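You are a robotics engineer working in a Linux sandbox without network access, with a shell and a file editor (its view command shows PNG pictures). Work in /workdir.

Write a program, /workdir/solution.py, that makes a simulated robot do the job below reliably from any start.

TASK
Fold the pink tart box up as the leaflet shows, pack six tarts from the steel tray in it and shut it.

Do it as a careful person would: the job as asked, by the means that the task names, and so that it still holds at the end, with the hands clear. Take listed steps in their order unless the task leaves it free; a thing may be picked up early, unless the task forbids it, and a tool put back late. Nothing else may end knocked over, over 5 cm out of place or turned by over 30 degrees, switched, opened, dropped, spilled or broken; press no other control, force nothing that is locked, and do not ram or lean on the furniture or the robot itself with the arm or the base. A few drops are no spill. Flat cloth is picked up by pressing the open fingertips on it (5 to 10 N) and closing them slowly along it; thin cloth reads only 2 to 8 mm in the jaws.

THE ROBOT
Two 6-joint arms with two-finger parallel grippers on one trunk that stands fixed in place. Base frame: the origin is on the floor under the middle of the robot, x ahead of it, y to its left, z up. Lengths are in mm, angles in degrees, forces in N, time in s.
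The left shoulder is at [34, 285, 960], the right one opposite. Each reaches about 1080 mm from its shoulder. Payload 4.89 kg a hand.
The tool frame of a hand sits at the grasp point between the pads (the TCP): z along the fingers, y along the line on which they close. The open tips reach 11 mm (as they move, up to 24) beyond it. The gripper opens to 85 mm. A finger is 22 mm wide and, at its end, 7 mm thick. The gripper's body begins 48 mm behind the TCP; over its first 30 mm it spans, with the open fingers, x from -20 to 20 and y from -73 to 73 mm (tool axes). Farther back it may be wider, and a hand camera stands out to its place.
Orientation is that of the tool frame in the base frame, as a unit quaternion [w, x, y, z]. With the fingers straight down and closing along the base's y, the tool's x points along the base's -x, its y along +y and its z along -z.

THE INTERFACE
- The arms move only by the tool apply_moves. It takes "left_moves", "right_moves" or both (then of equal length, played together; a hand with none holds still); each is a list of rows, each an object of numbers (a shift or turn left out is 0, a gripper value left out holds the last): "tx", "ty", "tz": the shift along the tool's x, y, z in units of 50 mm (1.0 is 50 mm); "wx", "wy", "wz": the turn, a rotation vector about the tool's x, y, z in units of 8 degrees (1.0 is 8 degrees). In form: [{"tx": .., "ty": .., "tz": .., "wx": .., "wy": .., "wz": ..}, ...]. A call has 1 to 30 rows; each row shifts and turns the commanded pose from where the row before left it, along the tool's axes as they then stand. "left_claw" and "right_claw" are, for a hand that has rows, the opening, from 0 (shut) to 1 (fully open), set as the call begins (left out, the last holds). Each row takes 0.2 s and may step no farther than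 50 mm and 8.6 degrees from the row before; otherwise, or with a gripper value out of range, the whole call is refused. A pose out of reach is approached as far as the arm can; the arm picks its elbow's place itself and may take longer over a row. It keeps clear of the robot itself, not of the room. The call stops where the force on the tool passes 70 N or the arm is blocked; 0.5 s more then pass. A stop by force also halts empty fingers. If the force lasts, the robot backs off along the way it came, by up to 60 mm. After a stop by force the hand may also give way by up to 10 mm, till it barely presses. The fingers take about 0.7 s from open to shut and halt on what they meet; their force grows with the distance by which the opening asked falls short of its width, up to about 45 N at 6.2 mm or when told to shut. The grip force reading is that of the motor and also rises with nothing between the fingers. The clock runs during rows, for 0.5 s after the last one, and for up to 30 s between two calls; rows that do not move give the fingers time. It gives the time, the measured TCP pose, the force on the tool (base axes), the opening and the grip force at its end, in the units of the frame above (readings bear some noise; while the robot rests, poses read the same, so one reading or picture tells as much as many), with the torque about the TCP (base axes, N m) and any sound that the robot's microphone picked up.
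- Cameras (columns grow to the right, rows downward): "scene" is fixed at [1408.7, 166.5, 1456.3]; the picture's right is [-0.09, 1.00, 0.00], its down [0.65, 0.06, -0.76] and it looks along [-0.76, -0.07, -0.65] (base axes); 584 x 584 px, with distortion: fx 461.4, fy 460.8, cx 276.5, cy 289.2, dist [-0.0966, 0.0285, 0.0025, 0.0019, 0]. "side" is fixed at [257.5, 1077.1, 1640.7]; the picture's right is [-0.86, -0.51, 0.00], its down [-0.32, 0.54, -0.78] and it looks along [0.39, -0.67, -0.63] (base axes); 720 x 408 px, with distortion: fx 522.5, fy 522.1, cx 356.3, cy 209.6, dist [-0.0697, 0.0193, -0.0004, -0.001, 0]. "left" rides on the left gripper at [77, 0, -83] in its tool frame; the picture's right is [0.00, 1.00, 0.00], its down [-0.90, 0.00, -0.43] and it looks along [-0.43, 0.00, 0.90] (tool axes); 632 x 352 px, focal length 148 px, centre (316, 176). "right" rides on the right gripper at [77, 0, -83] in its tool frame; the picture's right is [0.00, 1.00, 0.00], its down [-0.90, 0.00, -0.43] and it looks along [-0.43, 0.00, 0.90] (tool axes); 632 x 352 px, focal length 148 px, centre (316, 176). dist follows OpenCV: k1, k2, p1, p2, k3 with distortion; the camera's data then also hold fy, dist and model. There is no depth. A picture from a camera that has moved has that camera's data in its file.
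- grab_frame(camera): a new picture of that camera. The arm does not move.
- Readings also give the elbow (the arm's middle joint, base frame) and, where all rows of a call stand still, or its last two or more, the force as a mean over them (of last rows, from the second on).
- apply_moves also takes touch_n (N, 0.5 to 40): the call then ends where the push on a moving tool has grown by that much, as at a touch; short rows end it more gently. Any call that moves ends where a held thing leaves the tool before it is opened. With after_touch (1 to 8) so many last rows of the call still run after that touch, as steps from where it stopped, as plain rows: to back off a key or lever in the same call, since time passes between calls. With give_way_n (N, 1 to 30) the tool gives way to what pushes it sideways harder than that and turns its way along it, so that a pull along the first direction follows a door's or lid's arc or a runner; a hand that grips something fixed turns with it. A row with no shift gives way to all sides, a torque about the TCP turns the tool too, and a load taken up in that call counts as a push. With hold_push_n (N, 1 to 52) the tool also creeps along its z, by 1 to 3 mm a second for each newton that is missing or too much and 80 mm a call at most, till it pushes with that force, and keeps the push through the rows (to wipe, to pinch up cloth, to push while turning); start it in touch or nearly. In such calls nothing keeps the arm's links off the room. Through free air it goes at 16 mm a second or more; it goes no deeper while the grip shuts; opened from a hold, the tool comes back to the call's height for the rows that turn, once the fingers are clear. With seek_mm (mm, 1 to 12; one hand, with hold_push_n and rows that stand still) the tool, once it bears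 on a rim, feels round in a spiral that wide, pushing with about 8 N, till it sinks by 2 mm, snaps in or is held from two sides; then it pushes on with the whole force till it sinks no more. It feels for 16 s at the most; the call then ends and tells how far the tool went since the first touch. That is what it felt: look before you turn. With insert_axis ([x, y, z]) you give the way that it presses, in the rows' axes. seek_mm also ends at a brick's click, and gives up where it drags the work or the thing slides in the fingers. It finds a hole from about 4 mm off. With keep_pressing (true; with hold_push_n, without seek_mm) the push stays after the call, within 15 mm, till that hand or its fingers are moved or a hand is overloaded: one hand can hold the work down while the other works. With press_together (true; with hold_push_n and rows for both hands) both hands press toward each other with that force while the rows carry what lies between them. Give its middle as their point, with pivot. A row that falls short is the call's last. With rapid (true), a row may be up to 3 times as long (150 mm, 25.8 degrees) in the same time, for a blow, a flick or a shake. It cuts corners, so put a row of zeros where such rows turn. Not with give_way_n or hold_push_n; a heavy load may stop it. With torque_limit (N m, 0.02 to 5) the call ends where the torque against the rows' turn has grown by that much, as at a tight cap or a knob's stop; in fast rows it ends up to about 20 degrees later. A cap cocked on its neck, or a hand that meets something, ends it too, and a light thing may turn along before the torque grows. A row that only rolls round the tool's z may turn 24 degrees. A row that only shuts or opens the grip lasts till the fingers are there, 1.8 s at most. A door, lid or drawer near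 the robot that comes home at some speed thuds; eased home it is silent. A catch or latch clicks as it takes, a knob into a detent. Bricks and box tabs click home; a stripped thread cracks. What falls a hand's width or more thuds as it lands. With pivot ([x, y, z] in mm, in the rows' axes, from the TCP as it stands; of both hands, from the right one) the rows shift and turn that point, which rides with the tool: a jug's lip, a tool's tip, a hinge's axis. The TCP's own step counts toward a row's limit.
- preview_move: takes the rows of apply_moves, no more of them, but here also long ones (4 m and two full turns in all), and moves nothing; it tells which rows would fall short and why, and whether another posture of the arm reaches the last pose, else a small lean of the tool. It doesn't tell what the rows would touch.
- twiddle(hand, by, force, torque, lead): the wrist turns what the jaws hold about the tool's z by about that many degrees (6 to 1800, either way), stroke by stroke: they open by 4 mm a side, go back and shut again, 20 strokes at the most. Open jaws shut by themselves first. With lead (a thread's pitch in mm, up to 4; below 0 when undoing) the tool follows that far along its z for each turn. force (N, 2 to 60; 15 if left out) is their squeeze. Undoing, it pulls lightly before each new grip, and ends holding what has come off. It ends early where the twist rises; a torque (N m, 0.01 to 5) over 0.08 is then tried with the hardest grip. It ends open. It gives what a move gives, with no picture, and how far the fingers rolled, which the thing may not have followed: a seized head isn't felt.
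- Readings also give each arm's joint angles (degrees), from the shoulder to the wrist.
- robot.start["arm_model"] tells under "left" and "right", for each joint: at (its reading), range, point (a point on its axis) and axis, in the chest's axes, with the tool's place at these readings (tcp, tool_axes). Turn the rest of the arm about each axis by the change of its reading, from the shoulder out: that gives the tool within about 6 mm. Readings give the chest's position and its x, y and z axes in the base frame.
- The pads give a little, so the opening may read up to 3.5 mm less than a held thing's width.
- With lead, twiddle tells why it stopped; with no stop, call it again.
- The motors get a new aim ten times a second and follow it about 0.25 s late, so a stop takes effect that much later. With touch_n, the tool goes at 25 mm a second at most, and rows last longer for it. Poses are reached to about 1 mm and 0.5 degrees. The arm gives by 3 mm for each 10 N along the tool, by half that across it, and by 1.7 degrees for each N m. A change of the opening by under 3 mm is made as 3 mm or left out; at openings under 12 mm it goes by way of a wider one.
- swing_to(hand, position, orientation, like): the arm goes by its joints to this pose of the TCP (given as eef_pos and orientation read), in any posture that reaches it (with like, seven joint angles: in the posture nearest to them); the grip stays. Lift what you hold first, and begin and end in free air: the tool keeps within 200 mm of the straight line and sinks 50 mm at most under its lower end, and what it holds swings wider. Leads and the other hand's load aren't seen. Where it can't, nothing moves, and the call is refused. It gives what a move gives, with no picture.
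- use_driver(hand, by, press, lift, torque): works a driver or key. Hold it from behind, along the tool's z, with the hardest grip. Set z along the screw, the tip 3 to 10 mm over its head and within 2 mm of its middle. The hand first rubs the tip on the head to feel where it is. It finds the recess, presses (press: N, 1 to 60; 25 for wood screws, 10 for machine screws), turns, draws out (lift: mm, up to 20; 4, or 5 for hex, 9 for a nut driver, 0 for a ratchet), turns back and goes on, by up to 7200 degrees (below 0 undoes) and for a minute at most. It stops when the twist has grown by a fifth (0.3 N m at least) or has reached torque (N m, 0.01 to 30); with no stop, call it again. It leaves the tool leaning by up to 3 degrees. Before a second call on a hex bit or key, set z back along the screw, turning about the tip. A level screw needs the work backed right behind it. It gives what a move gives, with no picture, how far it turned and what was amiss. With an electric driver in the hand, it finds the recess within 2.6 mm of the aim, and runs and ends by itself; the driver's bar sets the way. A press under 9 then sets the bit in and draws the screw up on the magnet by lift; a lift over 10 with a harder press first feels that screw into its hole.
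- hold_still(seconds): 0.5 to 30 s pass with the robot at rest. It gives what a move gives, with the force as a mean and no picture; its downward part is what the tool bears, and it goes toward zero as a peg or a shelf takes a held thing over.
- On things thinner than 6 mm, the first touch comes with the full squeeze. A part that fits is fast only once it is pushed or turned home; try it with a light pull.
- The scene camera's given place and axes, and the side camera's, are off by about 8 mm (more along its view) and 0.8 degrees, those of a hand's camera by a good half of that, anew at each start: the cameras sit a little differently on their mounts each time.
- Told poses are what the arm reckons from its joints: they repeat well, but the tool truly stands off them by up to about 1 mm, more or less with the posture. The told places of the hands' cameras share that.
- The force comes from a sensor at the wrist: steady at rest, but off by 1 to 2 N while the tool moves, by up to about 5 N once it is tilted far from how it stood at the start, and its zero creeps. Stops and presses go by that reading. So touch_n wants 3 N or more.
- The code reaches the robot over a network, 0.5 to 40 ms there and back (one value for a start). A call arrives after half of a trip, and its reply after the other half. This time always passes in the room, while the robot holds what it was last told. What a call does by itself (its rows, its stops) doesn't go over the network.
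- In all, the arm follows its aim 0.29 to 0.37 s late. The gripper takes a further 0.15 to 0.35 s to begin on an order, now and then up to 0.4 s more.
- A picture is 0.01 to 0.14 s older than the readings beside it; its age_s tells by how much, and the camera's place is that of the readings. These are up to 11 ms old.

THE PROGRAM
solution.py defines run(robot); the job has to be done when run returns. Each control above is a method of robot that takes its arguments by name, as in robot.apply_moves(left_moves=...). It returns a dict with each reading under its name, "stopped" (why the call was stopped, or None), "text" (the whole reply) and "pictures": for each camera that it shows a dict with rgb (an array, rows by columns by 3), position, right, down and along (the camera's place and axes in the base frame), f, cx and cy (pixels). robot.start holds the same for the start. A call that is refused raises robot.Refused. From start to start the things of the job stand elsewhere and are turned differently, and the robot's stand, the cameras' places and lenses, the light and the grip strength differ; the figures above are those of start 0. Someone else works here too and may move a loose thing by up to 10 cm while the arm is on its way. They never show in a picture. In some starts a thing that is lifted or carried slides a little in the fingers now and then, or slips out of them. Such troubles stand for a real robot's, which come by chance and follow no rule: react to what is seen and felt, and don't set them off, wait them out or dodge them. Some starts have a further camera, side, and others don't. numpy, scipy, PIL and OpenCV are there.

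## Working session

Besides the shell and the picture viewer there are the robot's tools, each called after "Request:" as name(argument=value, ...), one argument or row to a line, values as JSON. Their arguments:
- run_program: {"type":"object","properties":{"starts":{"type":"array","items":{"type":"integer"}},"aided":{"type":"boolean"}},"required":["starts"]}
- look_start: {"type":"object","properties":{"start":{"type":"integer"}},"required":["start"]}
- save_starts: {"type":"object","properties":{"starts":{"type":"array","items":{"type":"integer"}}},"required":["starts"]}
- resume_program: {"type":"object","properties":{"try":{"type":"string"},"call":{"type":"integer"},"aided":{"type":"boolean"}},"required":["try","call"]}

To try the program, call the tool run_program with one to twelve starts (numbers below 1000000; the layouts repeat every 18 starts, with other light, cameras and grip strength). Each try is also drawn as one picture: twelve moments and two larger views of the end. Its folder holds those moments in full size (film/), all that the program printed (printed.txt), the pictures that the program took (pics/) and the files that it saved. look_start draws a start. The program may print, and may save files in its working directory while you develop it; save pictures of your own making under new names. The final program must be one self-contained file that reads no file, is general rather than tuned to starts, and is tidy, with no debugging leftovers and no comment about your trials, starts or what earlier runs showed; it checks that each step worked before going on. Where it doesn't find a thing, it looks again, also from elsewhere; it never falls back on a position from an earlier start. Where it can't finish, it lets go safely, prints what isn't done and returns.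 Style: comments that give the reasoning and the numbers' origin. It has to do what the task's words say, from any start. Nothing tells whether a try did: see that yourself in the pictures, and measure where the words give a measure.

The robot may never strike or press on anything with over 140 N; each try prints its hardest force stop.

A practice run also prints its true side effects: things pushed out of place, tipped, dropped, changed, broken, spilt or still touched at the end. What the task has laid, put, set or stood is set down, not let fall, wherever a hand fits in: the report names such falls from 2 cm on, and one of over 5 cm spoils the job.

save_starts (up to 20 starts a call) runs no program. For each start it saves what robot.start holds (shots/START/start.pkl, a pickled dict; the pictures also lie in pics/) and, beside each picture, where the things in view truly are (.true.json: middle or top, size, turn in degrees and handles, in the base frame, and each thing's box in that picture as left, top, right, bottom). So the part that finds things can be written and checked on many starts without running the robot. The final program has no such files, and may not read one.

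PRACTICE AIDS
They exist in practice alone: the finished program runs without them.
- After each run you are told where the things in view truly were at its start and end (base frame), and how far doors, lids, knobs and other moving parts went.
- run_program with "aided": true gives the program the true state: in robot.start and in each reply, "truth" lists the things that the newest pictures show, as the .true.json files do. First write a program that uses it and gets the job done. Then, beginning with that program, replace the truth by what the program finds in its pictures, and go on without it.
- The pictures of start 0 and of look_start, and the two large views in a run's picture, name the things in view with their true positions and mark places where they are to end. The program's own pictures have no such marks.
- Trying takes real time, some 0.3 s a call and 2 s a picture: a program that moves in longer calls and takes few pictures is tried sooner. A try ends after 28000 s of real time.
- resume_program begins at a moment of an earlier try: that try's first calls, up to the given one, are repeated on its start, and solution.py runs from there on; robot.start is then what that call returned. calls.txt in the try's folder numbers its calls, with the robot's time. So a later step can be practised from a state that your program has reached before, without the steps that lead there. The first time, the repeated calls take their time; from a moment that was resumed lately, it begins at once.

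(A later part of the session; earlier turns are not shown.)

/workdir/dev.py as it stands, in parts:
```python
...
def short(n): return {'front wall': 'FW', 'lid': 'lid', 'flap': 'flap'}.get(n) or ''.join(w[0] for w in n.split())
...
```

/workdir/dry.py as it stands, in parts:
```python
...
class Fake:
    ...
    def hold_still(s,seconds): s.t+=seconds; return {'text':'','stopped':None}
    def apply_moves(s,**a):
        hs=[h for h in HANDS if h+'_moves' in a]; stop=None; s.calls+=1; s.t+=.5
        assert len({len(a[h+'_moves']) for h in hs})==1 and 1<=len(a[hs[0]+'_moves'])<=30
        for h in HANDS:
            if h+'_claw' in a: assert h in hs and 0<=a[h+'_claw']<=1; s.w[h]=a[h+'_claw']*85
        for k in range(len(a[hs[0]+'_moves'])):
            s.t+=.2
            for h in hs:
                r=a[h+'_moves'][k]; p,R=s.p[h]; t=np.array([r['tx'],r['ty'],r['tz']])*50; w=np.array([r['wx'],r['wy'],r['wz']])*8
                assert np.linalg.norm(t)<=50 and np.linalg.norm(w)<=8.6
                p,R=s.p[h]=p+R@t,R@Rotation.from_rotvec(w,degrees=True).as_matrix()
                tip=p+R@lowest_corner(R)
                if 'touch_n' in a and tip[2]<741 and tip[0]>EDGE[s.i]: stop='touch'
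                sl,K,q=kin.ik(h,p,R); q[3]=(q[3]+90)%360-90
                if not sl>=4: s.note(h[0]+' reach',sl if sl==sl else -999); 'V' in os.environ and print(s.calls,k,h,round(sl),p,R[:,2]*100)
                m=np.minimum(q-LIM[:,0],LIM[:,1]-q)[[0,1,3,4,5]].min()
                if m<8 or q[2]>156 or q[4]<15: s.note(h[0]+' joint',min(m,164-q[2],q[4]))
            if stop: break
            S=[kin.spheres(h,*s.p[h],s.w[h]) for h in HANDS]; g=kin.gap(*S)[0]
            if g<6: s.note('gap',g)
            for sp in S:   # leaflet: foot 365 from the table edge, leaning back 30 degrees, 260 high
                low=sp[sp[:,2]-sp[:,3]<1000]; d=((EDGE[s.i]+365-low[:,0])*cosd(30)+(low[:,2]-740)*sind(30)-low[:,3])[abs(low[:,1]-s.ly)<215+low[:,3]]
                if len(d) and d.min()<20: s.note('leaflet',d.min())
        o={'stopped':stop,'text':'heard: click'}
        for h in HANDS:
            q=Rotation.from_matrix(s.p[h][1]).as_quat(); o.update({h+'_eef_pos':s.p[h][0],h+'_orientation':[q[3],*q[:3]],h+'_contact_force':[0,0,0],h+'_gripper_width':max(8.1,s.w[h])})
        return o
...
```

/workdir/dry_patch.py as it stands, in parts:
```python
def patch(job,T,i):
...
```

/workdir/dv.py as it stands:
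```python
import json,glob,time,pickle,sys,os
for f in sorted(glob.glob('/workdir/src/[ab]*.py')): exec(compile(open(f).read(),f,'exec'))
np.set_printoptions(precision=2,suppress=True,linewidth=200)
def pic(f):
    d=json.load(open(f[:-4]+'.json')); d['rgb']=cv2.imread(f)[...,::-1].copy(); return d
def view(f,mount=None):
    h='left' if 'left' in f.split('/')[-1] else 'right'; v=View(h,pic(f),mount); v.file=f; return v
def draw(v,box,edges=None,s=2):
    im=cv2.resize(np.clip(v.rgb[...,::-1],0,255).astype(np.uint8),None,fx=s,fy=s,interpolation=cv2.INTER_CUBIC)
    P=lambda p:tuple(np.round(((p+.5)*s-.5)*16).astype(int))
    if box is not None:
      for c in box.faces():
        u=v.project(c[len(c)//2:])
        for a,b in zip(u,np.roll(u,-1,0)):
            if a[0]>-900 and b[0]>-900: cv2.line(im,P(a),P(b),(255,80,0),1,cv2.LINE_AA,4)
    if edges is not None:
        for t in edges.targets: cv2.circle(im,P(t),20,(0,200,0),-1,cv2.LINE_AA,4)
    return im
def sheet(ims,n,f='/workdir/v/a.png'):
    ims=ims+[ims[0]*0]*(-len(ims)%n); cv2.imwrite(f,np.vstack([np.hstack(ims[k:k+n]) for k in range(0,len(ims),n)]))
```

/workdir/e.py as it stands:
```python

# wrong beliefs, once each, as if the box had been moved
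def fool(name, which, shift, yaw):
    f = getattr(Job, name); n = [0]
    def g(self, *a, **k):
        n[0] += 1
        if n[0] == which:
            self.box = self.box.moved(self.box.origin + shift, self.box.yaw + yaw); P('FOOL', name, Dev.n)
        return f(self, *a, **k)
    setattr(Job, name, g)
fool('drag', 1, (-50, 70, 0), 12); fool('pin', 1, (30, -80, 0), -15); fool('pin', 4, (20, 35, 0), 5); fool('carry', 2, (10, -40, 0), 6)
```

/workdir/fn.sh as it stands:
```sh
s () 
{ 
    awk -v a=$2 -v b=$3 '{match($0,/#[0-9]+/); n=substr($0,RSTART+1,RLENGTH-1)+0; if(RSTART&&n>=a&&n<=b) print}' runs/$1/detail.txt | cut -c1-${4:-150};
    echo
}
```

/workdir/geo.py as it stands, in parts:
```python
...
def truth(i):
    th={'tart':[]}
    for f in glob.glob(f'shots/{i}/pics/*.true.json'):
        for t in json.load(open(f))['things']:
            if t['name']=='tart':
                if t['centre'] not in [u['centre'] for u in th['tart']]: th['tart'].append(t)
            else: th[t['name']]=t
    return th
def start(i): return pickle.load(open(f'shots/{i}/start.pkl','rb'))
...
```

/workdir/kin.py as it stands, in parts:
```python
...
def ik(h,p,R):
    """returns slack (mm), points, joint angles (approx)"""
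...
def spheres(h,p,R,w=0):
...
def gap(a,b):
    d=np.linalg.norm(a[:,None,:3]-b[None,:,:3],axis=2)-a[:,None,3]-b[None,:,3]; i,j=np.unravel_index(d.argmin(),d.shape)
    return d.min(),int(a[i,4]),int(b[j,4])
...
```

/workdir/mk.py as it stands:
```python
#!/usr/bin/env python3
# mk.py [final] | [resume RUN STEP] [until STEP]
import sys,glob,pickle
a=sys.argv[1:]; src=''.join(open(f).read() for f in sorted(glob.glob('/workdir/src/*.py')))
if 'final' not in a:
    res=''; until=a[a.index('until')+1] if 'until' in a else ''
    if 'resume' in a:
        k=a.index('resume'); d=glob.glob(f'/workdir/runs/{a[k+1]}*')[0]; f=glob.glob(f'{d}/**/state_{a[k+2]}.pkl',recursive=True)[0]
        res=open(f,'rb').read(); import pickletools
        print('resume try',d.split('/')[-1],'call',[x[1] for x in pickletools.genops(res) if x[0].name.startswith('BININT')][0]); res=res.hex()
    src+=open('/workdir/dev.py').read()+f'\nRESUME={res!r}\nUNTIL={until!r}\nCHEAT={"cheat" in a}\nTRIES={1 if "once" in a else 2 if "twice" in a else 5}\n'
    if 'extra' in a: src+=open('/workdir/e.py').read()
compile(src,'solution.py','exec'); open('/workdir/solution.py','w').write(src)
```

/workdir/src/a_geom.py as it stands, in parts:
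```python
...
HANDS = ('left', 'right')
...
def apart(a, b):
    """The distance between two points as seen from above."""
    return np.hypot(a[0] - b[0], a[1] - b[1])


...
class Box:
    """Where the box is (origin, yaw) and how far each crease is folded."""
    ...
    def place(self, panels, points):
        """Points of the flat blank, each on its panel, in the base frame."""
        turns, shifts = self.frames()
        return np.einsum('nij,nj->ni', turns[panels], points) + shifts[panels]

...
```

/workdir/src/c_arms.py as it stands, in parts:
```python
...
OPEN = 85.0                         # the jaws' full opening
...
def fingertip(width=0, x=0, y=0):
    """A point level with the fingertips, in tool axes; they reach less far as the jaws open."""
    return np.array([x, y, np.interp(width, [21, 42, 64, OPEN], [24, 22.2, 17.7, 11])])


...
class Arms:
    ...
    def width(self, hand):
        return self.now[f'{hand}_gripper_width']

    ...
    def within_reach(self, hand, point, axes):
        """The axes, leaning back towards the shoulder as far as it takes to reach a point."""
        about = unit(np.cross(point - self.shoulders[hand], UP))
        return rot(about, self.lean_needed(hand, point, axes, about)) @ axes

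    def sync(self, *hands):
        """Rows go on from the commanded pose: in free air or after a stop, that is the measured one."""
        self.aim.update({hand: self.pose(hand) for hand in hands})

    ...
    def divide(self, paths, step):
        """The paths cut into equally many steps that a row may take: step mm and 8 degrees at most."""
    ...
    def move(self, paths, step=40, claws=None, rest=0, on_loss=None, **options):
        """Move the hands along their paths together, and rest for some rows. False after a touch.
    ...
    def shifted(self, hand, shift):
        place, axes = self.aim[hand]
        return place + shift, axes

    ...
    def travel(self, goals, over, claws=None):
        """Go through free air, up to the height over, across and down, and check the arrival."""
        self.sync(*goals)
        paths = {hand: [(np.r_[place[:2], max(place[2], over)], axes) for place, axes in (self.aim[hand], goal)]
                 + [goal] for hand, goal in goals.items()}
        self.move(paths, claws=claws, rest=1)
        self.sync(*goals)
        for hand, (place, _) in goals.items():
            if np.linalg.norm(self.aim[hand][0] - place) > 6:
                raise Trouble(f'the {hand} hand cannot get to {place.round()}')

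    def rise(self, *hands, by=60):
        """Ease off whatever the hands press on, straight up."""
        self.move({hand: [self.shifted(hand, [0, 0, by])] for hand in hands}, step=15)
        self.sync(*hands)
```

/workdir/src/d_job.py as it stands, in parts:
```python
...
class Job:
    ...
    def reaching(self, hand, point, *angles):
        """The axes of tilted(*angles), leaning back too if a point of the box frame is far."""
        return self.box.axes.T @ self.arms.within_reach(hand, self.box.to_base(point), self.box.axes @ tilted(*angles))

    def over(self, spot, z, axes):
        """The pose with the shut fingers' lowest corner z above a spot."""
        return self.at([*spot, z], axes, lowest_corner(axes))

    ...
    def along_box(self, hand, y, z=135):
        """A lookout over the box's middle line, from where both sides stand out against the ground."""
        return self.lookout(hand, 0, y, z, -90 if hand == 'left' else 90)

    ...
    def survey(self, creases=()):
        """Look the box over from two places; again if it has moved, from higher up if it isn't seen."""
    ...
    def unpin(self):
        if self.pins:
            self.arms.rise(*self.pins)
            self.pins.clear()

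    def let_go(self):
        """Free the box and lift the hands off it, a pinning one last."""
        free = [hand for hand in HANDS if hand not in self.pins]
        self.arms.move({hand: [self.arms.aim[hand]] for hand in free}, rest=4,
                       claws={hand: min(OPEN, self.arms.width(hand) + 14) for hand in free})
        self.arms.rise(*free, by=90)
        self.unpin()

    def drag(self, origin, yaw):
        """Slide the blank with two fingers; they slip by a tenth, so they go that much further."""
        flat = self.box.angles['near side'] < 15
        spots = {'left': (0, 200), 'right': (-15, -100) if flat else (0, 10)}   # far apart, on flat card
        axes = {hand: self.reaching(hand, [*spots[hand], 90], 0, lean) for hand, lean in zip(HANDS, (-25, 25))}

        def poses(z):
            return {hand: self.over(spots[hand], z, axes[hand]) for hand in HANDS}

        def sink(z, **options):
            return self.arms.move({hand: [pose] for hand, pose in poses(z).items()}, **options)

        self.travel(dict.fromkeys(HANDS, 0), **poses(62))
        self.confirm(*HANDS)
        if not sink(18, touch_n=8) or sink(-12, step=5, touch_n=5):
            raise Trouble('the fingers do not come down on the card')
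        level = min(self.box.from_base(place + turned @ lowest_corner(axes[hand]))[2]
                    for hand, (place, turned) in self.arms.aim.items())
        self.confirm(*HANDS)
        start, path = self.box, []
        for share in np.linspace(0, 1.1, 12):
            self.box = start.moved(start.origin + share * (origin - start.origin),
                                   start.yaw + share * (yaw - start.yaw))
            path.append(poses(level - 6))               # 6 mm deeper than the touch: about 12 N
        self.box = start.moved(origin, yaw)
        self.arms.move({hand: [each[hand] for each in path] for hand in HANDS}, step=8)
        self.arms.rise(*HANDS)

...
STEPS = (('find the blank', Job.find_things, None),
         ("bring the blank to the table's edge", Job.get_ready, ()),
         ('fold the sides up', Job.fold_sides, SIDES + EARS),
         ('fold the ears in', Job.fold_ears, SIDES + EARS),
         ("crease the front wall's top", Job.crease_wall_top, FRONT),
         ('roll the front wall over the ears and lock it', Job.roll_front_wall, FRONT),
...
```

```bash
cd /workdir && cat runs/054_start12/detail.txt | cut -c1-260; cat kin.py | head -60
```

```text
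== find_things #0 t=0.0 [750. 100. 740.] 0.0
 tarts#0 span300 n5 [ 780. -126. 759.] [ 807. -201. 759.] [ 705. -152. 759.] [855. -99. 759.] [ 732. -228. 759.]
== get_ready #0 t=0.0 [769.1 221.7 738.9] 15.6
#1 4.5 survey_tarts:741 r[ -61 -371 166]F[-0 -0 -0]w85 
 tarts#2 span300 n6 [-1.9 4.7 5.4] [-3.9 1.7 5.4] [-4.9 3.7 5.4] [-4.9 3.7 5.4] [-2.9 3.7 5.4] [-2.9 3.7 5.4]
FOOL drag 2
#3 9.0 drag:791 l[ -0 194 66]F[1 2 0]w0 r[ -5 -93 67]F[ 2 1 -0]w0 
 confirm#5 unmoved:717 gain14155
TROUBLE #5 the box has been moved get_ready:856 bring_to_edge:833
#6 11.3 let_go:774 l[ -0 194 66]F[1 2 0]w14 r[ -5 -93 67]F[ 2 1 -0]w14 
#7 13.3 let_go:776 l[ -0 194 156]F[1 2 0]w14 r[ -7 -93 149]F[ 2 1 -1]w14 
#8 15.3 survey:699 l[ -0 185 151]F[1 2 0]w85 r[ -8 -93 147]F[ 2 1 -1]w85 
#9 16.9 let_go:774 l[ -0 185 151]F[1 3 1]w85 r[ -8 -93 147]F[ 2 1 -1]w85 
#10 18.0 let_go:776 l[ -0 185 182]F[ 1 2 -0]w85 r[-10 -92 162]F[ 1 1 -1]w85 
#11 19.0 survey:699 l[ -1 176 175]F[1 2 0]w85 r[-11 -91 159]F[ 1 1 -1]w85 
#12 20.6 let_go:774 l[ -1 176 176]F[1 2 0]w85 r[-11 -92 159]F[ 1 0 -1]w85 
#13 21.8 let_go:776 l[ -1 176 206]F[ 1 2 -0]w85 r[-12 -92 174]F[ 1 1 -1]w85 
#14 22.8 survey:699 l[ -2 168 197]F[0 2 0]w85 r[-13 -91 171]F[ 1 1 -1]w85 
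#15 24.4 let_go:774 l[ -2 168 197]F[0 2 0]w85 r[-13 -91 171]F[ 1 1 -1]w85 
#16 25.4 let_go:776 l[ -2 168 227]F[ 1 2 -1]w85 r[-15 -92 185]F[ 2 0 -1]w85 
#17 26.7 survey:699 l[ -2 152 205]F[0 2 0]w85 r[-16 -91 177]F[ 1 1 -1]w85 
#18 28.3 let_go:774 l[ -2 153 206]F[0 2 0]w85 r[-16 -91 178]F[ 1 1 -1]w85 
#19 29.3 let_go:776 l[ -2 153 236]F[ 0 1 -1]w85 r[-17 -91 192]F[ 1 1 -1]w85 
GAVE UP get_ready
end clicks 0 bw=0 lid=0 flap=0 nw=0 fw=0
import numpy as np, pickle
from scipy.spatial.transform import Rotation as Rot
S=pickle.load(open('/workdir/shots/9/start.pkl','rb')); M=S['arm_model']
Z=np.array([0,0,1.])
def ik(h,p,R):
    """returns slack (mm), points, joint angles (approx)"""
    sg=1 if h=='left' else -1
    base=np.array([60,420.*sg,960]); P5=p-242.2*R[:,2]; d=P5-base
    rr=np.hypot(*d[:2]); a=np.arctan2(d[1],d[0])+sg*np.arcsin(133.3/rr)
    e=np.array([np.cos(a),np.sin(a),0]); n=np.array([-e[1],e[0],0])
    a5=np.cross(R[:,2],n); a5/=np.linalg.norm(a5)   # outward for a tool that points down
    P4=P5-100*a5; W=P4+sg*133.3*n
    v=W-base; D=np.linalg.norm(v); slack=817-D
    Dc=min(D,816.9); al=np.arccos((425**2+Dc**2-392**2)/(2*425*Dc)); el=np.arctan2(v[2],v@e)
    E=base+425*(np.cos(el+al)*e+np.sin(el+al)*Z)
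    q2=90-np.degrees(el+al); f=(W-E)/np.linalg.norm(W-E); fe=np.degrees(np.arctan2(f[2],f@e)); q3=np.degrees(el+al)-fe
    q4=90+np.degrees(np.arctan2(a5[2],a5@e))-fe
    q5=np.degrees(np.arccos(-sg*n@R[:,2]))
    x0=-a5; q6=np.degrees(np.arctan2(np.cross(x0,R[:,0])@R[:,2],x0@R[:,0]))
    return slack,dict(base=base,E=E,W=W,P4=P4,P5=P5,n=n*sg,a5=a5),np.array([-sg*np.degrees(a),q2,q3,q4,q5,q6])
def spheres(h,p,R,w=0):
    s,K,q=ik(h,p,R); out=[]
    def cap(a,b,r,tag):
        for t in np.linspace(0,1,max(2,int(np.linalg.norm(b-a)/(r*.5))+1)): out.append((*(a+(b-a)*t),r,tag))
    T=lambda *v:p+R@np.array(v,float)
    for sy in(-1,1):
        for x in (-4,4): cap(T(x,sy*(w/2+3.5),19),T(x,sy*(w/2+5),-14),7,0)
        cap(T(0,sy*(w/2+12),-20),T(0,sy*52,-62),15,1)
    cap(T(0,0,-66),T(0,0,-66.1),24,1); cap(T(0,0,-100),T(0,0,-150),39,2); cap(T(0,0,-150),T(0,0,-262),42,3)
    cap(T(45,0,-105),T(75,0,-98),20,2); cap(T(75,-12,-98),T(75,12,-98),20,2); cap(T(-35,0,-100),T(-35,0,-110),20,2)
    cap(K['P5'],K['P4']-K['a5']*18,42,4); cap(K['P4'],K['W']+K['n']*12,44,4); cap(K['W'],K['E'],48,5)
    return np.array(out)
def gap(a,b):
    d=np.linalg.norm(a[:,None,:3]-b[None,:,:3],axis=2)-a[:,None,3]-b[None,:,3]; i,j=np.unravel_index(d.argmin(),d.shape)
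    return d.min(),int(a[i,4]),int(b[j,4])
if __name__=='__main__':
    for h in('left','right'):
        p=np.array(S[h+'_eef_pos']); q=S[h+'_orientation']; R=Rot.from_quat([*q[1:],q[0]]).as_matrix()
        s,K,qq=ik(h,p,R); print(s,K,qq.round(1),S[h+'_joint angles'])
```

```bash
cd /workdir && cat > t21.py <<'EOF'
import kin,geo
exec(open('/workdir/rp.py').read().split("if __name__")[0])
class R: start=geo.start(12)
j=Job(R()); j.box=Box([769.1-50,221.7+70,738.9],27.6)
spots={'left':(0,200),'right':(-15,-100)}
ax={h:j.reaching(h,[*spots[h],90],0,l) for h,l in zip(HANDS,(-25,25))}
for h in HANDS: j.arms.aim[h]=j.over(spots[h],62+83,ax[h])
goals=dict(left=j.along_box('left',85,135),right=j.along_box('right',-75,135))
paths={h:[(np.r_[p[:2],max(p[2],854)],a) for p,a in (j.arms.aim[h],g)]+[g] for h,g in goals.items()}
P=j.arms.divide(paths,40)
for l,r in zip(P['left'],P['right']):
    a,b=kin.ik('left',*l),kin.ik('right',*r); print(l[0].round(),round(a[0]),r[0].round(),round(b[0]),np.round(kin.gap(kin.spheres('left',*l,85),kin.spheres('right',*r,85))))
EOF
python3 t21.py
```

```text
[625. 472. 909.] 364 [763. 198. 909.] -4 [194.   0.   0.]
[625. 472. 909.] 364 [763. 198. 909.] -4 [194.   0.   0.]
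[629. 464. 906.] 354 [763. 200. 906.] -9 [182.   0.   0.]
[634. 455. 903.] 344 [762. 202. 903.] -12 [170.   1.   1.]
[638. 446. 900.] 335 [761. 204. 900.] -15 [159.   1.   1.]
[643. 437. 897.] 327 [760. 207. 897.] -16 [151.   1.   1.]
[648. 428. 894.] 319 [759. 209. 894.] -17 [144.   1.   1.]
[652. 420. 891.] 312 [759. 211. 891.] -15 [138.   1.   1.]
[657. 411. 888.] 305 [758. 214. 888.] -13 [134.   1.   1.]
[661. 402. 885.] 300 [757. 216. 886.] -10 [132.   1.   1.]
[666. 393. 883.] 295 [756. 218. 883.] -5 [115.   2.   2.]
[671. 385. 880.] 291 [755. 221. 880.] 0 [94.  2.  2.]
[675. 376. 877.] 288 [755. 223. 877.] 6 [74.  2.  2.]
[680. 367. 874.] 286 [754. 225. 874.] 13 [57.  2.  2.]
[680. 367. 874.] 286 [754. 225. 874.] 13 [57.  2.  2.]
```

View /workdir/runs/054_start12/film.png

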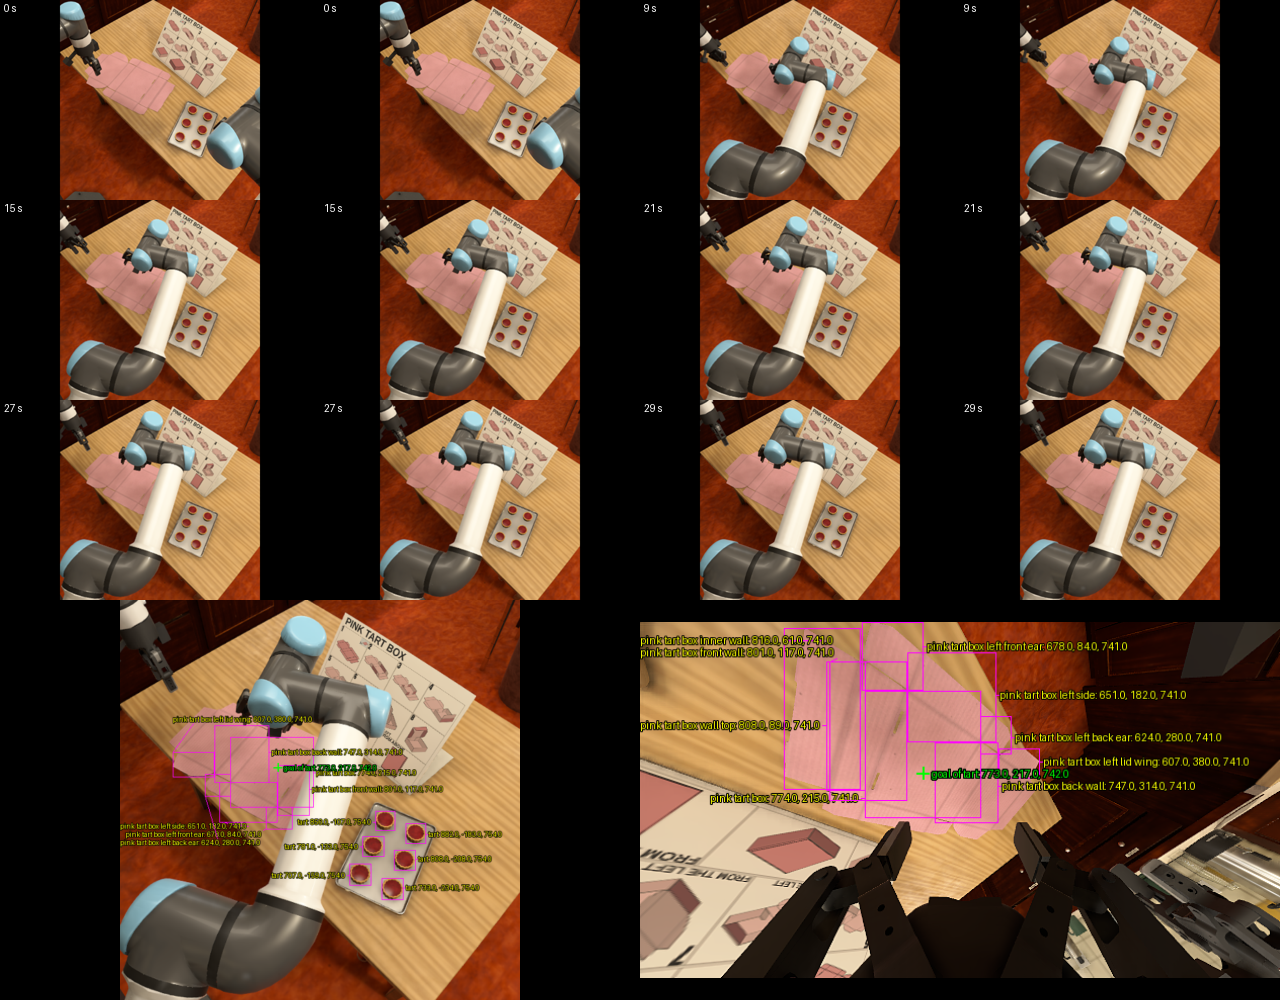

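```bash
cd /workdir && tail -12 dry.py; cat dry_patch.py; python3 - <<'EOF'
def sub(f,*pairs):
    s=open(f).read()
    for a,b in zip(pairs[::2],pairs[1::2]):
        assert s.count(a)==1,(f,a,s.count(a)); s=s.replace(a,b)
    open(f,'w').write(s)
sub('src/c_arms.py',
'''        """Go through free air, up to the height over, across and down, and check the arrival."""
        self.sync(*goals)
        paths = {hand: [(np.r_[place[:2], max(place[2], over)], axes) for place, axes in (self.aim[hand], goal)]
                 + [goal] for hand, goal in goals.items()}
        self.move(paths, claws=claws, rest=1)
''','''        """Go through free air, up to the height over, across and down, and check the arrival."""
        def reachable(hand, place, axes):
            """A pose on the way, leaning back about the fingertips where the arm would be too short."""
            tip = place + axes @ fingertip()
            axes = self.within_reach(hand, tip, axes)
            return tip - axes @ fingertip(), axes

        self.sync(*goals)
        paths = {hand: [(np.r_[place[:2], max(place[2], over)], axes) for place, axes in (self.aim[hand], goal)]
                 + [goal] for hand, goal in goals.items()}
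        self.move({hand: [reachable(hand, *pose) for pose in path[1:-1]] + path[-1:]
                   for hand, path in self.divide(paths, 40).items()}, claws=claws, rest=1)
''')
sub('src/d_job.py',
'''        self.arms.rise(*free, by=90)
        self.unpin()
''','''        for hand in free:
            self.arms.rise(hand, by=np.clip(self.box.origin[2] + 170 - self.arms.aim[hand][0][2], 0, 90))
        self.unpin()
''')
EOF
```

```text
            q=Rotation.from_matrix(s.p[h][1]).as_quat(); o.update({h+'_eef_pos':s.p[h][0],h+'_orientation':[q[3],*q[:3]],h+'_contact_force':[0,0,0],h+'_gripper_width':max(8.1,s.w[h])})
        return o
REST={'side':89,'ear':45,'wall top':66,'front wall':90,'wing':91,'flap':70,'back wall':50,'lid':8}
exec(open('dry_patch.py').read())
for i in map(int,sys.argv[1:]) if sys.argv[1:] else range(18):
    T=geo.truth(i); b=T['pink tart box']; rb=Fake(i); rb.ly=b['centre'][1]-40; job=Job(rb); patch(job,T,i); out=''
    for _,fn,_ in STEPS:
        st=getattr(fn,'__name__','p')
        try: fn(job)
        except Trouble as e: out+=f' TROUBLE {st} {e}'; break
        if st in('fold_sides','shut'): out+=f' {job.box.origin[:2]}'
    print(i,out,round(rb.t),'s',rb.calls,rb.pics,*[f'\n    {k[0]} {v[0]} {v[1]}' for k,v in rb.bad.items()])
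def patch(job,T,i):
    b=T['pink tart box']; true=Box([*b['centre'][:2],740],b['yaw']); tarts=[np.array([*t['centre'][:2],760.5]) for t in T['tart']]; G=globals()
    G['search_box']=lambda box,*a:true
    G['fit_box']=lambda box,*a,**k:(box,1)
    G['search_creases']=lambda box,*a:box
    G['find_table_edge']=lambda *a:np.array([0,EDGE[i]])
    G['find_tarts']=lambda v,m,span:[m] if span<12 else [t for t in tarts if apart(t,m)<span]
    G['View']=lambda *a:None
    c=job.carry
    def carry(tart,others,slot):
        c(tart,others,slot); k=int(np.argmin([apart(t,tart) for t in tarts])); tarts[k]=job.box.to_base([*slot,20])
    job.carry=carry
```

```bash
cd /workdir && sed -i "s/    G\['View'\]=lambda \*a:None/    G['View']=lambda *a:None; G['best_of']=lambda box,*a:box/" dry_patch.py && cat > dry2.py <<'EOF'
# dry run in which every call is followed, in a fork, by let_go + survey
import sys; A=sys.argv[1:]; sys.argv=sys.argv[:1]
src=open('dry.py').read(); exec(src[:src.index('for i in map(int')])
for i in map(int,A):
    T=geo.truth(i); b=T['pink tart box']; rb=Fake(i); rb.ly=b['centre'][1]-40; job=Job(rb); patch(job,T,i); bad={}; cur=['']
    call=job.arms.call
    def forking(control,**a):
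        call(control,**a)
        if control!='apply_moves' or cur[0] in ('p2','p3','p4','p5') or job.edge is None: return
        r=copy.copy(rb); r.p=dict(rb.p); r.w=dict(rb.w); r.bad={}; j=Job(r); j.arms.now=job.arms.now; j.arms.sync(*HANDS)
        j.box=copy.deepcopy(job.box); j.pins=set(job.pins); j.edge=job.edge; j.mounts=job.mounts
        j.let_go(); j.survey()
        for k,v in r.bad.items():
            key=(cur[0],*k)
            if key not in bad or v[0]<bad[key][0]: bad[key]=(v[0],rb.calls)
    job.arms.call=forking
    for _,fn,_ in STEPS:
        cur[0]=getattr(fn,'__name__',None) or f'p{fn.keywords["count"]}'; fn(job)
    print(i,round(rb.t),'s nominal:',*[f'{k[0]} {v[0]} {v[1]};' for k,v in rb.bad.items()],'\n   fork:',*[f'{" ".join(k)} {v[0]}@{v[1]};' for k,v in bad.items()],flush=True)
EOF
(timeout 560 python3 dry2.py 12 4 14 > /tmp/d1.txt 2>&1 & timeout 560 python3 dry2.py 11 17 7 > /tmp/d2.txt 2>&1; wait); cat /tmp/d1.txt /tmp/d2.txt
```

```text
12 460 s nominal: 
   fork: fold_ears gap fold_ears -11@57; crease_wall_top gap crease_wall_top -12@75; roll_front_wall gap roll_front_wall -7@88;
4 478 s nominal: 
   fork: fold_ears gap fold_ears -11@57; crease_wall_top gap crease_wall_top -12@75; roll_front_wall r reach roll_front_wall -2@87; roll_front_wall gap roll_front_wall -5@88;
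14 463 s nominal: 
   fork: fold_ears gap fold_ears -11@56; crease_wall_top gap crease_wall_top -12@74; roll_front_wall gap roll_front_wall -7@87;
11 465 s nominal: 
   fork: fold_ears gap fold_ears -11@57; crease_wall_top gap crease_wall_top -12@75; roll_front_wall gap roll_front_wall -7@88;
17 477 s nominal: 
   fork: fold_ears gap fold_ears -11@57; crease_wall_top gap crease_wall_top -12@75; roll_front_wall gap roll_front_wall -7@88;
7 461 s nominal: 
   fork: fold_ears gap fold_ears -11@56; crease_wall_top gap crease_wall_top -12@74; roll_front_wall gap roll_front_wall -7@87;
```

```bash
cd /workdir && python3 - <<'EOF'
def sub(f,*pairs):
    s=open(f).read()
    for a,b in zip(pairs[::2],pairs[1::2]):
        assert s.count(a)==1,(f,a,s.count(a)); s=s.replace(a,b)
    open(f,'w').write(s)
s=open('src/d_job.py').read(); a=s.index('    def let_go(self):'); b=s.index('    def drag(self')
s=s[:a]+'''    def let_go(self):
        """Free the box, lift the hands off it, a pinning one last, and give them room to turn."""
        arms, free = self.arms, [hand for hand in HANDS if hand not in self.pins]
        arms.move({hand: [arms.aim[hand]] for hand in free}, rest=4,
                  claws={hand: min(OPEN, arms.width(hand) + 14) for hand in free})
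        for hand in free:
            arms.rise(hand, by=np.clip(self.box.origin[2] + 170 - arms.aim[hand][0][2], 0, 90))
        self.unpin()
        if apart(arms.aim['left'][0], arms.aim['right'][0]) < 200:
            arms.move({hand: [arms.shifted(hand, [0, y, 30])] for hand, y in zip(HANDS, (50, -50))})

'''+s[b:]
open('src/d_job.py','w').write(s)
EOF
(timeout 560 python3 dry2.py 12 4 > /tmp/d1.txt 2>&1 & timeout 560 python3 dry2.py 11 15 > /tmp/d2.txt 2>&1; wait); cat /tmp/d1.txt /tmp/d2.txt; . ./fn.sh; s 053_start9 78 90 120
```

```text
12 460 s nominal: 
   fork: crease_wall_top gap crease_wall_top 6@75;
4 478 s nominal: 
   fork: crease_wall_top gap crease_wall_top 6@75; roll_front_wall r reach roll_front_wall -2@87;
11 465 s nominal: 
   fork: crease_wall_top gap crease_wall_top 6@75;
15 462 s nominal: 
   fork: get_ready r reach get_ready -5@2; crease_wall_top gap crease_wall_top 6@75;
 confirm#78 pin:735 q0.92 d1.5
#79 155.8 fold_ear:921 l[-153 -87 70]F[-0 0 2]w0 
#80 157.7 fold_ear:922 l[-108 -117 16]F[-1 0 0]w0 nfe=9 ns=92 
#81 160.7 fold_ear:923 l[-84 -46 16]F[-1 -2 0]w44 nfe=134 ns=88 
#82 161.8 fold_ear:924 l[-91 -44 16]F[-0 0 1]w26 nfe=150 
#83 163.7 fold_ear:925 l[-97 -44 16]F[-0 -0 1]w13 nfe=166 
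#84 165.2 fold_ear:926 l[-97 -44 100]F[-1 -0 1]w12 nfe=89 
#85 168.2 fold_ear:921 l[153 -88 70]F[-0 0 1]w0 
#86 170.1 fold_ear:922 l[ 107 -117 16]F[0 1 0]w0 ffe=11 fs=92 
#87 173.2 fold_ear:923 l[ 84 -46 16]F[-1 -1 1]w44 ffe=134 fs=88 
#88 174.2 fold_ear:924 l[ 91 -44 16]F[-1 1 0]w26 ffe=150 
#89 176.1 fold_ear:925 l[ 96 -44 16]F[-1 0 1]w13 ffe=165 
#90 177.6 fold_ear:926 l[ 97 -45 100]F[0 0 0]w12 ffe=89 
```

```bash
cd /workdir && python3 mk.py extra
```

```text
(no output)
```

Request:
run_program(
  starts=[12],
  aided=true,
)

```text
start 12: the program ran to its end; ended at 702 s after 391 calls; force stops 0; side effects: none; picture: runs/055_start12/film.png
truly, at the start (base frame, mm): pink tart box middle [774.0, 215.0, 741.0], turned 15.0 degrees; tart middle [707.0, -159.0, 754.0], turned -71.0 degrees; pink tart box inside top [773.0, 217.0, 742.0], turned 15.0 degrees; tart middle [856.0, -107.0, 754.0], turned 21.0 degrees; tart middle [808.0, -208.0, 754.0], turned -2.0 degrees; tart middle [882.0, -183.0, 754.0], turned 44.0 degrees; tart middle [781.0, -133.0, 754.0], turned -25.0 degrees; tart middle [733.0, -234.0, 754.0], turned -48.0 degrees; pink tart box left back ear middle [624.0, 280.0, 741.0], turned to 0.0 degrees (shut 90.0, open 0.0); pink tart box left lid wing middle [607.0, 380.0, 741.0], turned to 0.0 degrees (shut 90.0, open 0.0); pink tart box left side middle [651.0, 182.0, 741.0], turned to 0.0 degrees (shut 90.0, open 0.0); pink tart box back wall middle [747.0, 314.0, 741.0], turned to -0.0 degrees (shut 90.0, open 0.0); pink tart box lid middle [722.0, 408.0, 741.0], turned to 0.0 degrees (shut 90.0, open 0.0); pink tart box left front ear middle [678.0, 84.0, 741.0], turned to -0.0 degrees (shut 90.0, open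 0.0); pink tart box lid flap middle [697.0, 498.0, 741.0], turned to 0.0 degrees (shut 90.0, open 0.0); pink tart box front wall middle [801.0, 117.0, 741.0], turned to -0.0 degrees (shut 90.0, open 0.0)
truly, at the end (base frame, mm): pink tart box middle [695.0, 59.0, 741.0], turned 0.0 degrees; tart middle [752.0, 92.0, 753.0], turned 44.0 degrees; pink tart box inside top [695.0, 61.0, 742.0], turned 0.0 degrees; tart middle [695.0, 90.0, 753.0], turned 21.0 degrees; tart middle [750.0, 35.0, 753.0], turned -2.0 degrees; tart middle [695.0, 36.0, 753.0], turned -25.0 degrees; tart middle [639.0, 90.0, 753.0], turned -48.0 degrees; tart middle [640.0, 35.0, 753.0], turned -71.0 degrees; pink tart box wall top middle [696.0, -14.0, 794.0], turned to 90.4 degrees (shut 90.0, open 0.0); pink tart box lid middle [695.0, 66.0, 794.0], turned to 92.1 degrees (shut 90.0, open 0.0); pink tart box lid flap middle [696.0, -6.0, 772.0], turned to 87.6 degrees (shut 90.0, open 0.0); pink tart box inner wall middle [696.0, -10.0, 768.0], turned to 88.8 degrees (shut 90.0, open 0.0); pink tart box front wall middle [696.0, -16.0, 768.0], turned to 89.5 degrees (shut 90.0, open 0.0); pink tart box left front ear middle [624.0, -14.0, 767.0], turned to 89.6 degrees (shut 90.0, open 0.0); pink tart box right front ear middle [768.0, -13.0, 767.0], turned to 89.6 degrees (shut 90.0, open 0.0); pink tart box left lid wing middle [599.0, 62.0, 774.0], turned to 93.6 degrees (shut 90.0, open 0.0)
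truly, parts that move: pink tart box left back ear turns from 90 (shut) to 0 (open) degrees: 0 at the start, -79.8 to 164.9 on the way, 89.8 at the end; pink tart box left lid wing turns from 90 (shut) to 0 (open) degrees: 0 at the start, -1.4 to 172 on the way, 93.6 at the end; pink tart box left side turns from 90 (shut) to 0 (open) degrees: 0 at the start, -2.2 to 163.7 on the way, 90.1 at the end; pink tart box back wall turns from 90 (shut) to 0 (open) degrees: -0 at the start, -0.1 to 90.5 on the way, 87.7 at the end; pink tart box lid turns from 90 (shut) to 0 (open) degrees: 0 at the start, -0.3 to 92.1 on the way, 92.1 at the end; pink tart box left front ear turns from 90 (shut) to 0 (open) degrees: -0 at the start, -79.8 to 167.5 on the way, 89.6 at the end; pink tart box lid flap turns from 90 (shut) to 0 (open) degrees: 0 at the start, 0 to 135.5 on the way, 87.6 at the end; pink tart box front wall turns from 90 (shut) to 0 (open) degrees: -0 at the start, -0.1 to 90 on the way, 89.5 at the end
FOOL drag 2
 confirm#5 unmoved:724 gain14199
TROUBLE #5 the box has been moved get_ready:866 bring_to_edge:843
Trouble: the box has been moved.
 see#11 q0.96 2s err[-2.4 4.8 -1.8] 0.2
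FOOL pin 47
 confirm#49 unmoved:724 gain6147
TROUBLE #49 the box has been moved fold_sides:951 g:1414
Trouble: the box has been moved.
 see#56 q0.96 6s err[-0.7 -0.1 0.1] 0.3 ns=1/0? fs=0/0 nbe=-1/0? fbe=-2/0 nfe=-1/0 ffe=1/0
FOOL pin 120
 confirm#122 unmoved:724 gain1425
TROUBLE #122 the box has been moved crease_wall_top:1014 g:1414
Trouble: the box has been moved.
 see#129 q0.71 1s err[ 0.5 -0.1 0.1] 0.1 FW=9/0 wt=51/1?
 see#132 q0.92 1s err[ 0.1 -0.7 0.1] -0.1 FW=4/0 wt=-10/1
 see#219 q0.77 1s err[-1.7 -0.6 0.1] 0.4 bw=33/34? lid=1/0?
FOOL carry 244
 confirm#254 unmoved:724 gain3424
TROUBLE #257 the box has been moved pack:1228 g:1414
Trouble: the box has been moved.
 see#264 q0.81 0s err[-1.7 -0.4 0.1] 0.3
end clicks 2 bw=86 lid=93 flap=90 nw=97 fw=93
```

```bash
cd /workdir && grep -H "see#" runs/05[2-5]*/detail.txt | awk '{for(i=1;i<=NF;i++) if($i ~ /^q[01]/) print substr($i,2), $0}' | sort -n | head -14 | cut -c1-150; python3 rp.py 055_start12 m 219 264 draw
```

```text
0.26 runs/054_start17/detail.txt: see#10 q0.26 2s err[-50.4 99.3 -0.5] 13.1
0.71 runs/055_start12/detail.txt: see#129 q0.71 1s err[ 0.5 -0.1 0.1] 0.1 FW=9/0 wt=51/1?
0.77 runs/055_start12/detail.txt: see#219 q0.77 1s err[-1.7 -0.6 0.1] 0.4 bw=33/34? lid=1/0?
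0.79 runs/053_start12/detail.txt: see#200 q0.79 1s err[-0.7 -0.7 -0.1] 0.4 bw=33/34? lid=2/10?
0.81 runs/055_start12/detail.txt: see#264 q0.81 0s err[-1.7 -0.4 0.1] 0.3
0.83 runs/055_start12/detail.txt: see#268 q0.83 0s err[-1.4 -0.4 0.1] 0.5
0.84 runs/053_start11/detail.txt: see#197 q0.84 0s err[-0.4 -1.3 -0.5] -0.4 flap=67/70
0.86 runs/053_start12/detail.txt: see#238 q0.86 0s err[-1.4 -1.8 -0.1] 0.5
0.86 runs/054_start17/detail.txt: see#228 q0.86 0s err[-2.1 -1. -0.3] 0.0 flap=68/70
0.87 runs/052_start10/detail.txt: see#166 q0.87 0s err[-0.7 1.4 -0.2] -0.3 flap=69/70
0.87 runs/052_start14/detail.txt: see#107 q0.87 0s err[ 0.2 -1.9 -0.3] -0.2 wt=71/67
0.87 runs/053_start11/detail.txt: see#187 q0.87 0s err[-0. 0.2 -0.5] -0.2 fw=99/96
0.87 runs/054_start17/detail.txt: see#208 q0.87 0s err[-1. -0.6 -0.3] -0.4 nw=98/94
0.88 runs/052_start14/detail.txt: see#167 q0.88 0s err[-2.7 -1.4 -0.3] -0.5 flap=69/70
055_start12 m219 q0.77 d2.3 [-1.7 -0.6] 0.4 bw=33/34 lid=1/0
055_start12 m264 q0.81 d54.5 [-1.7 -0.4] 0.3
```

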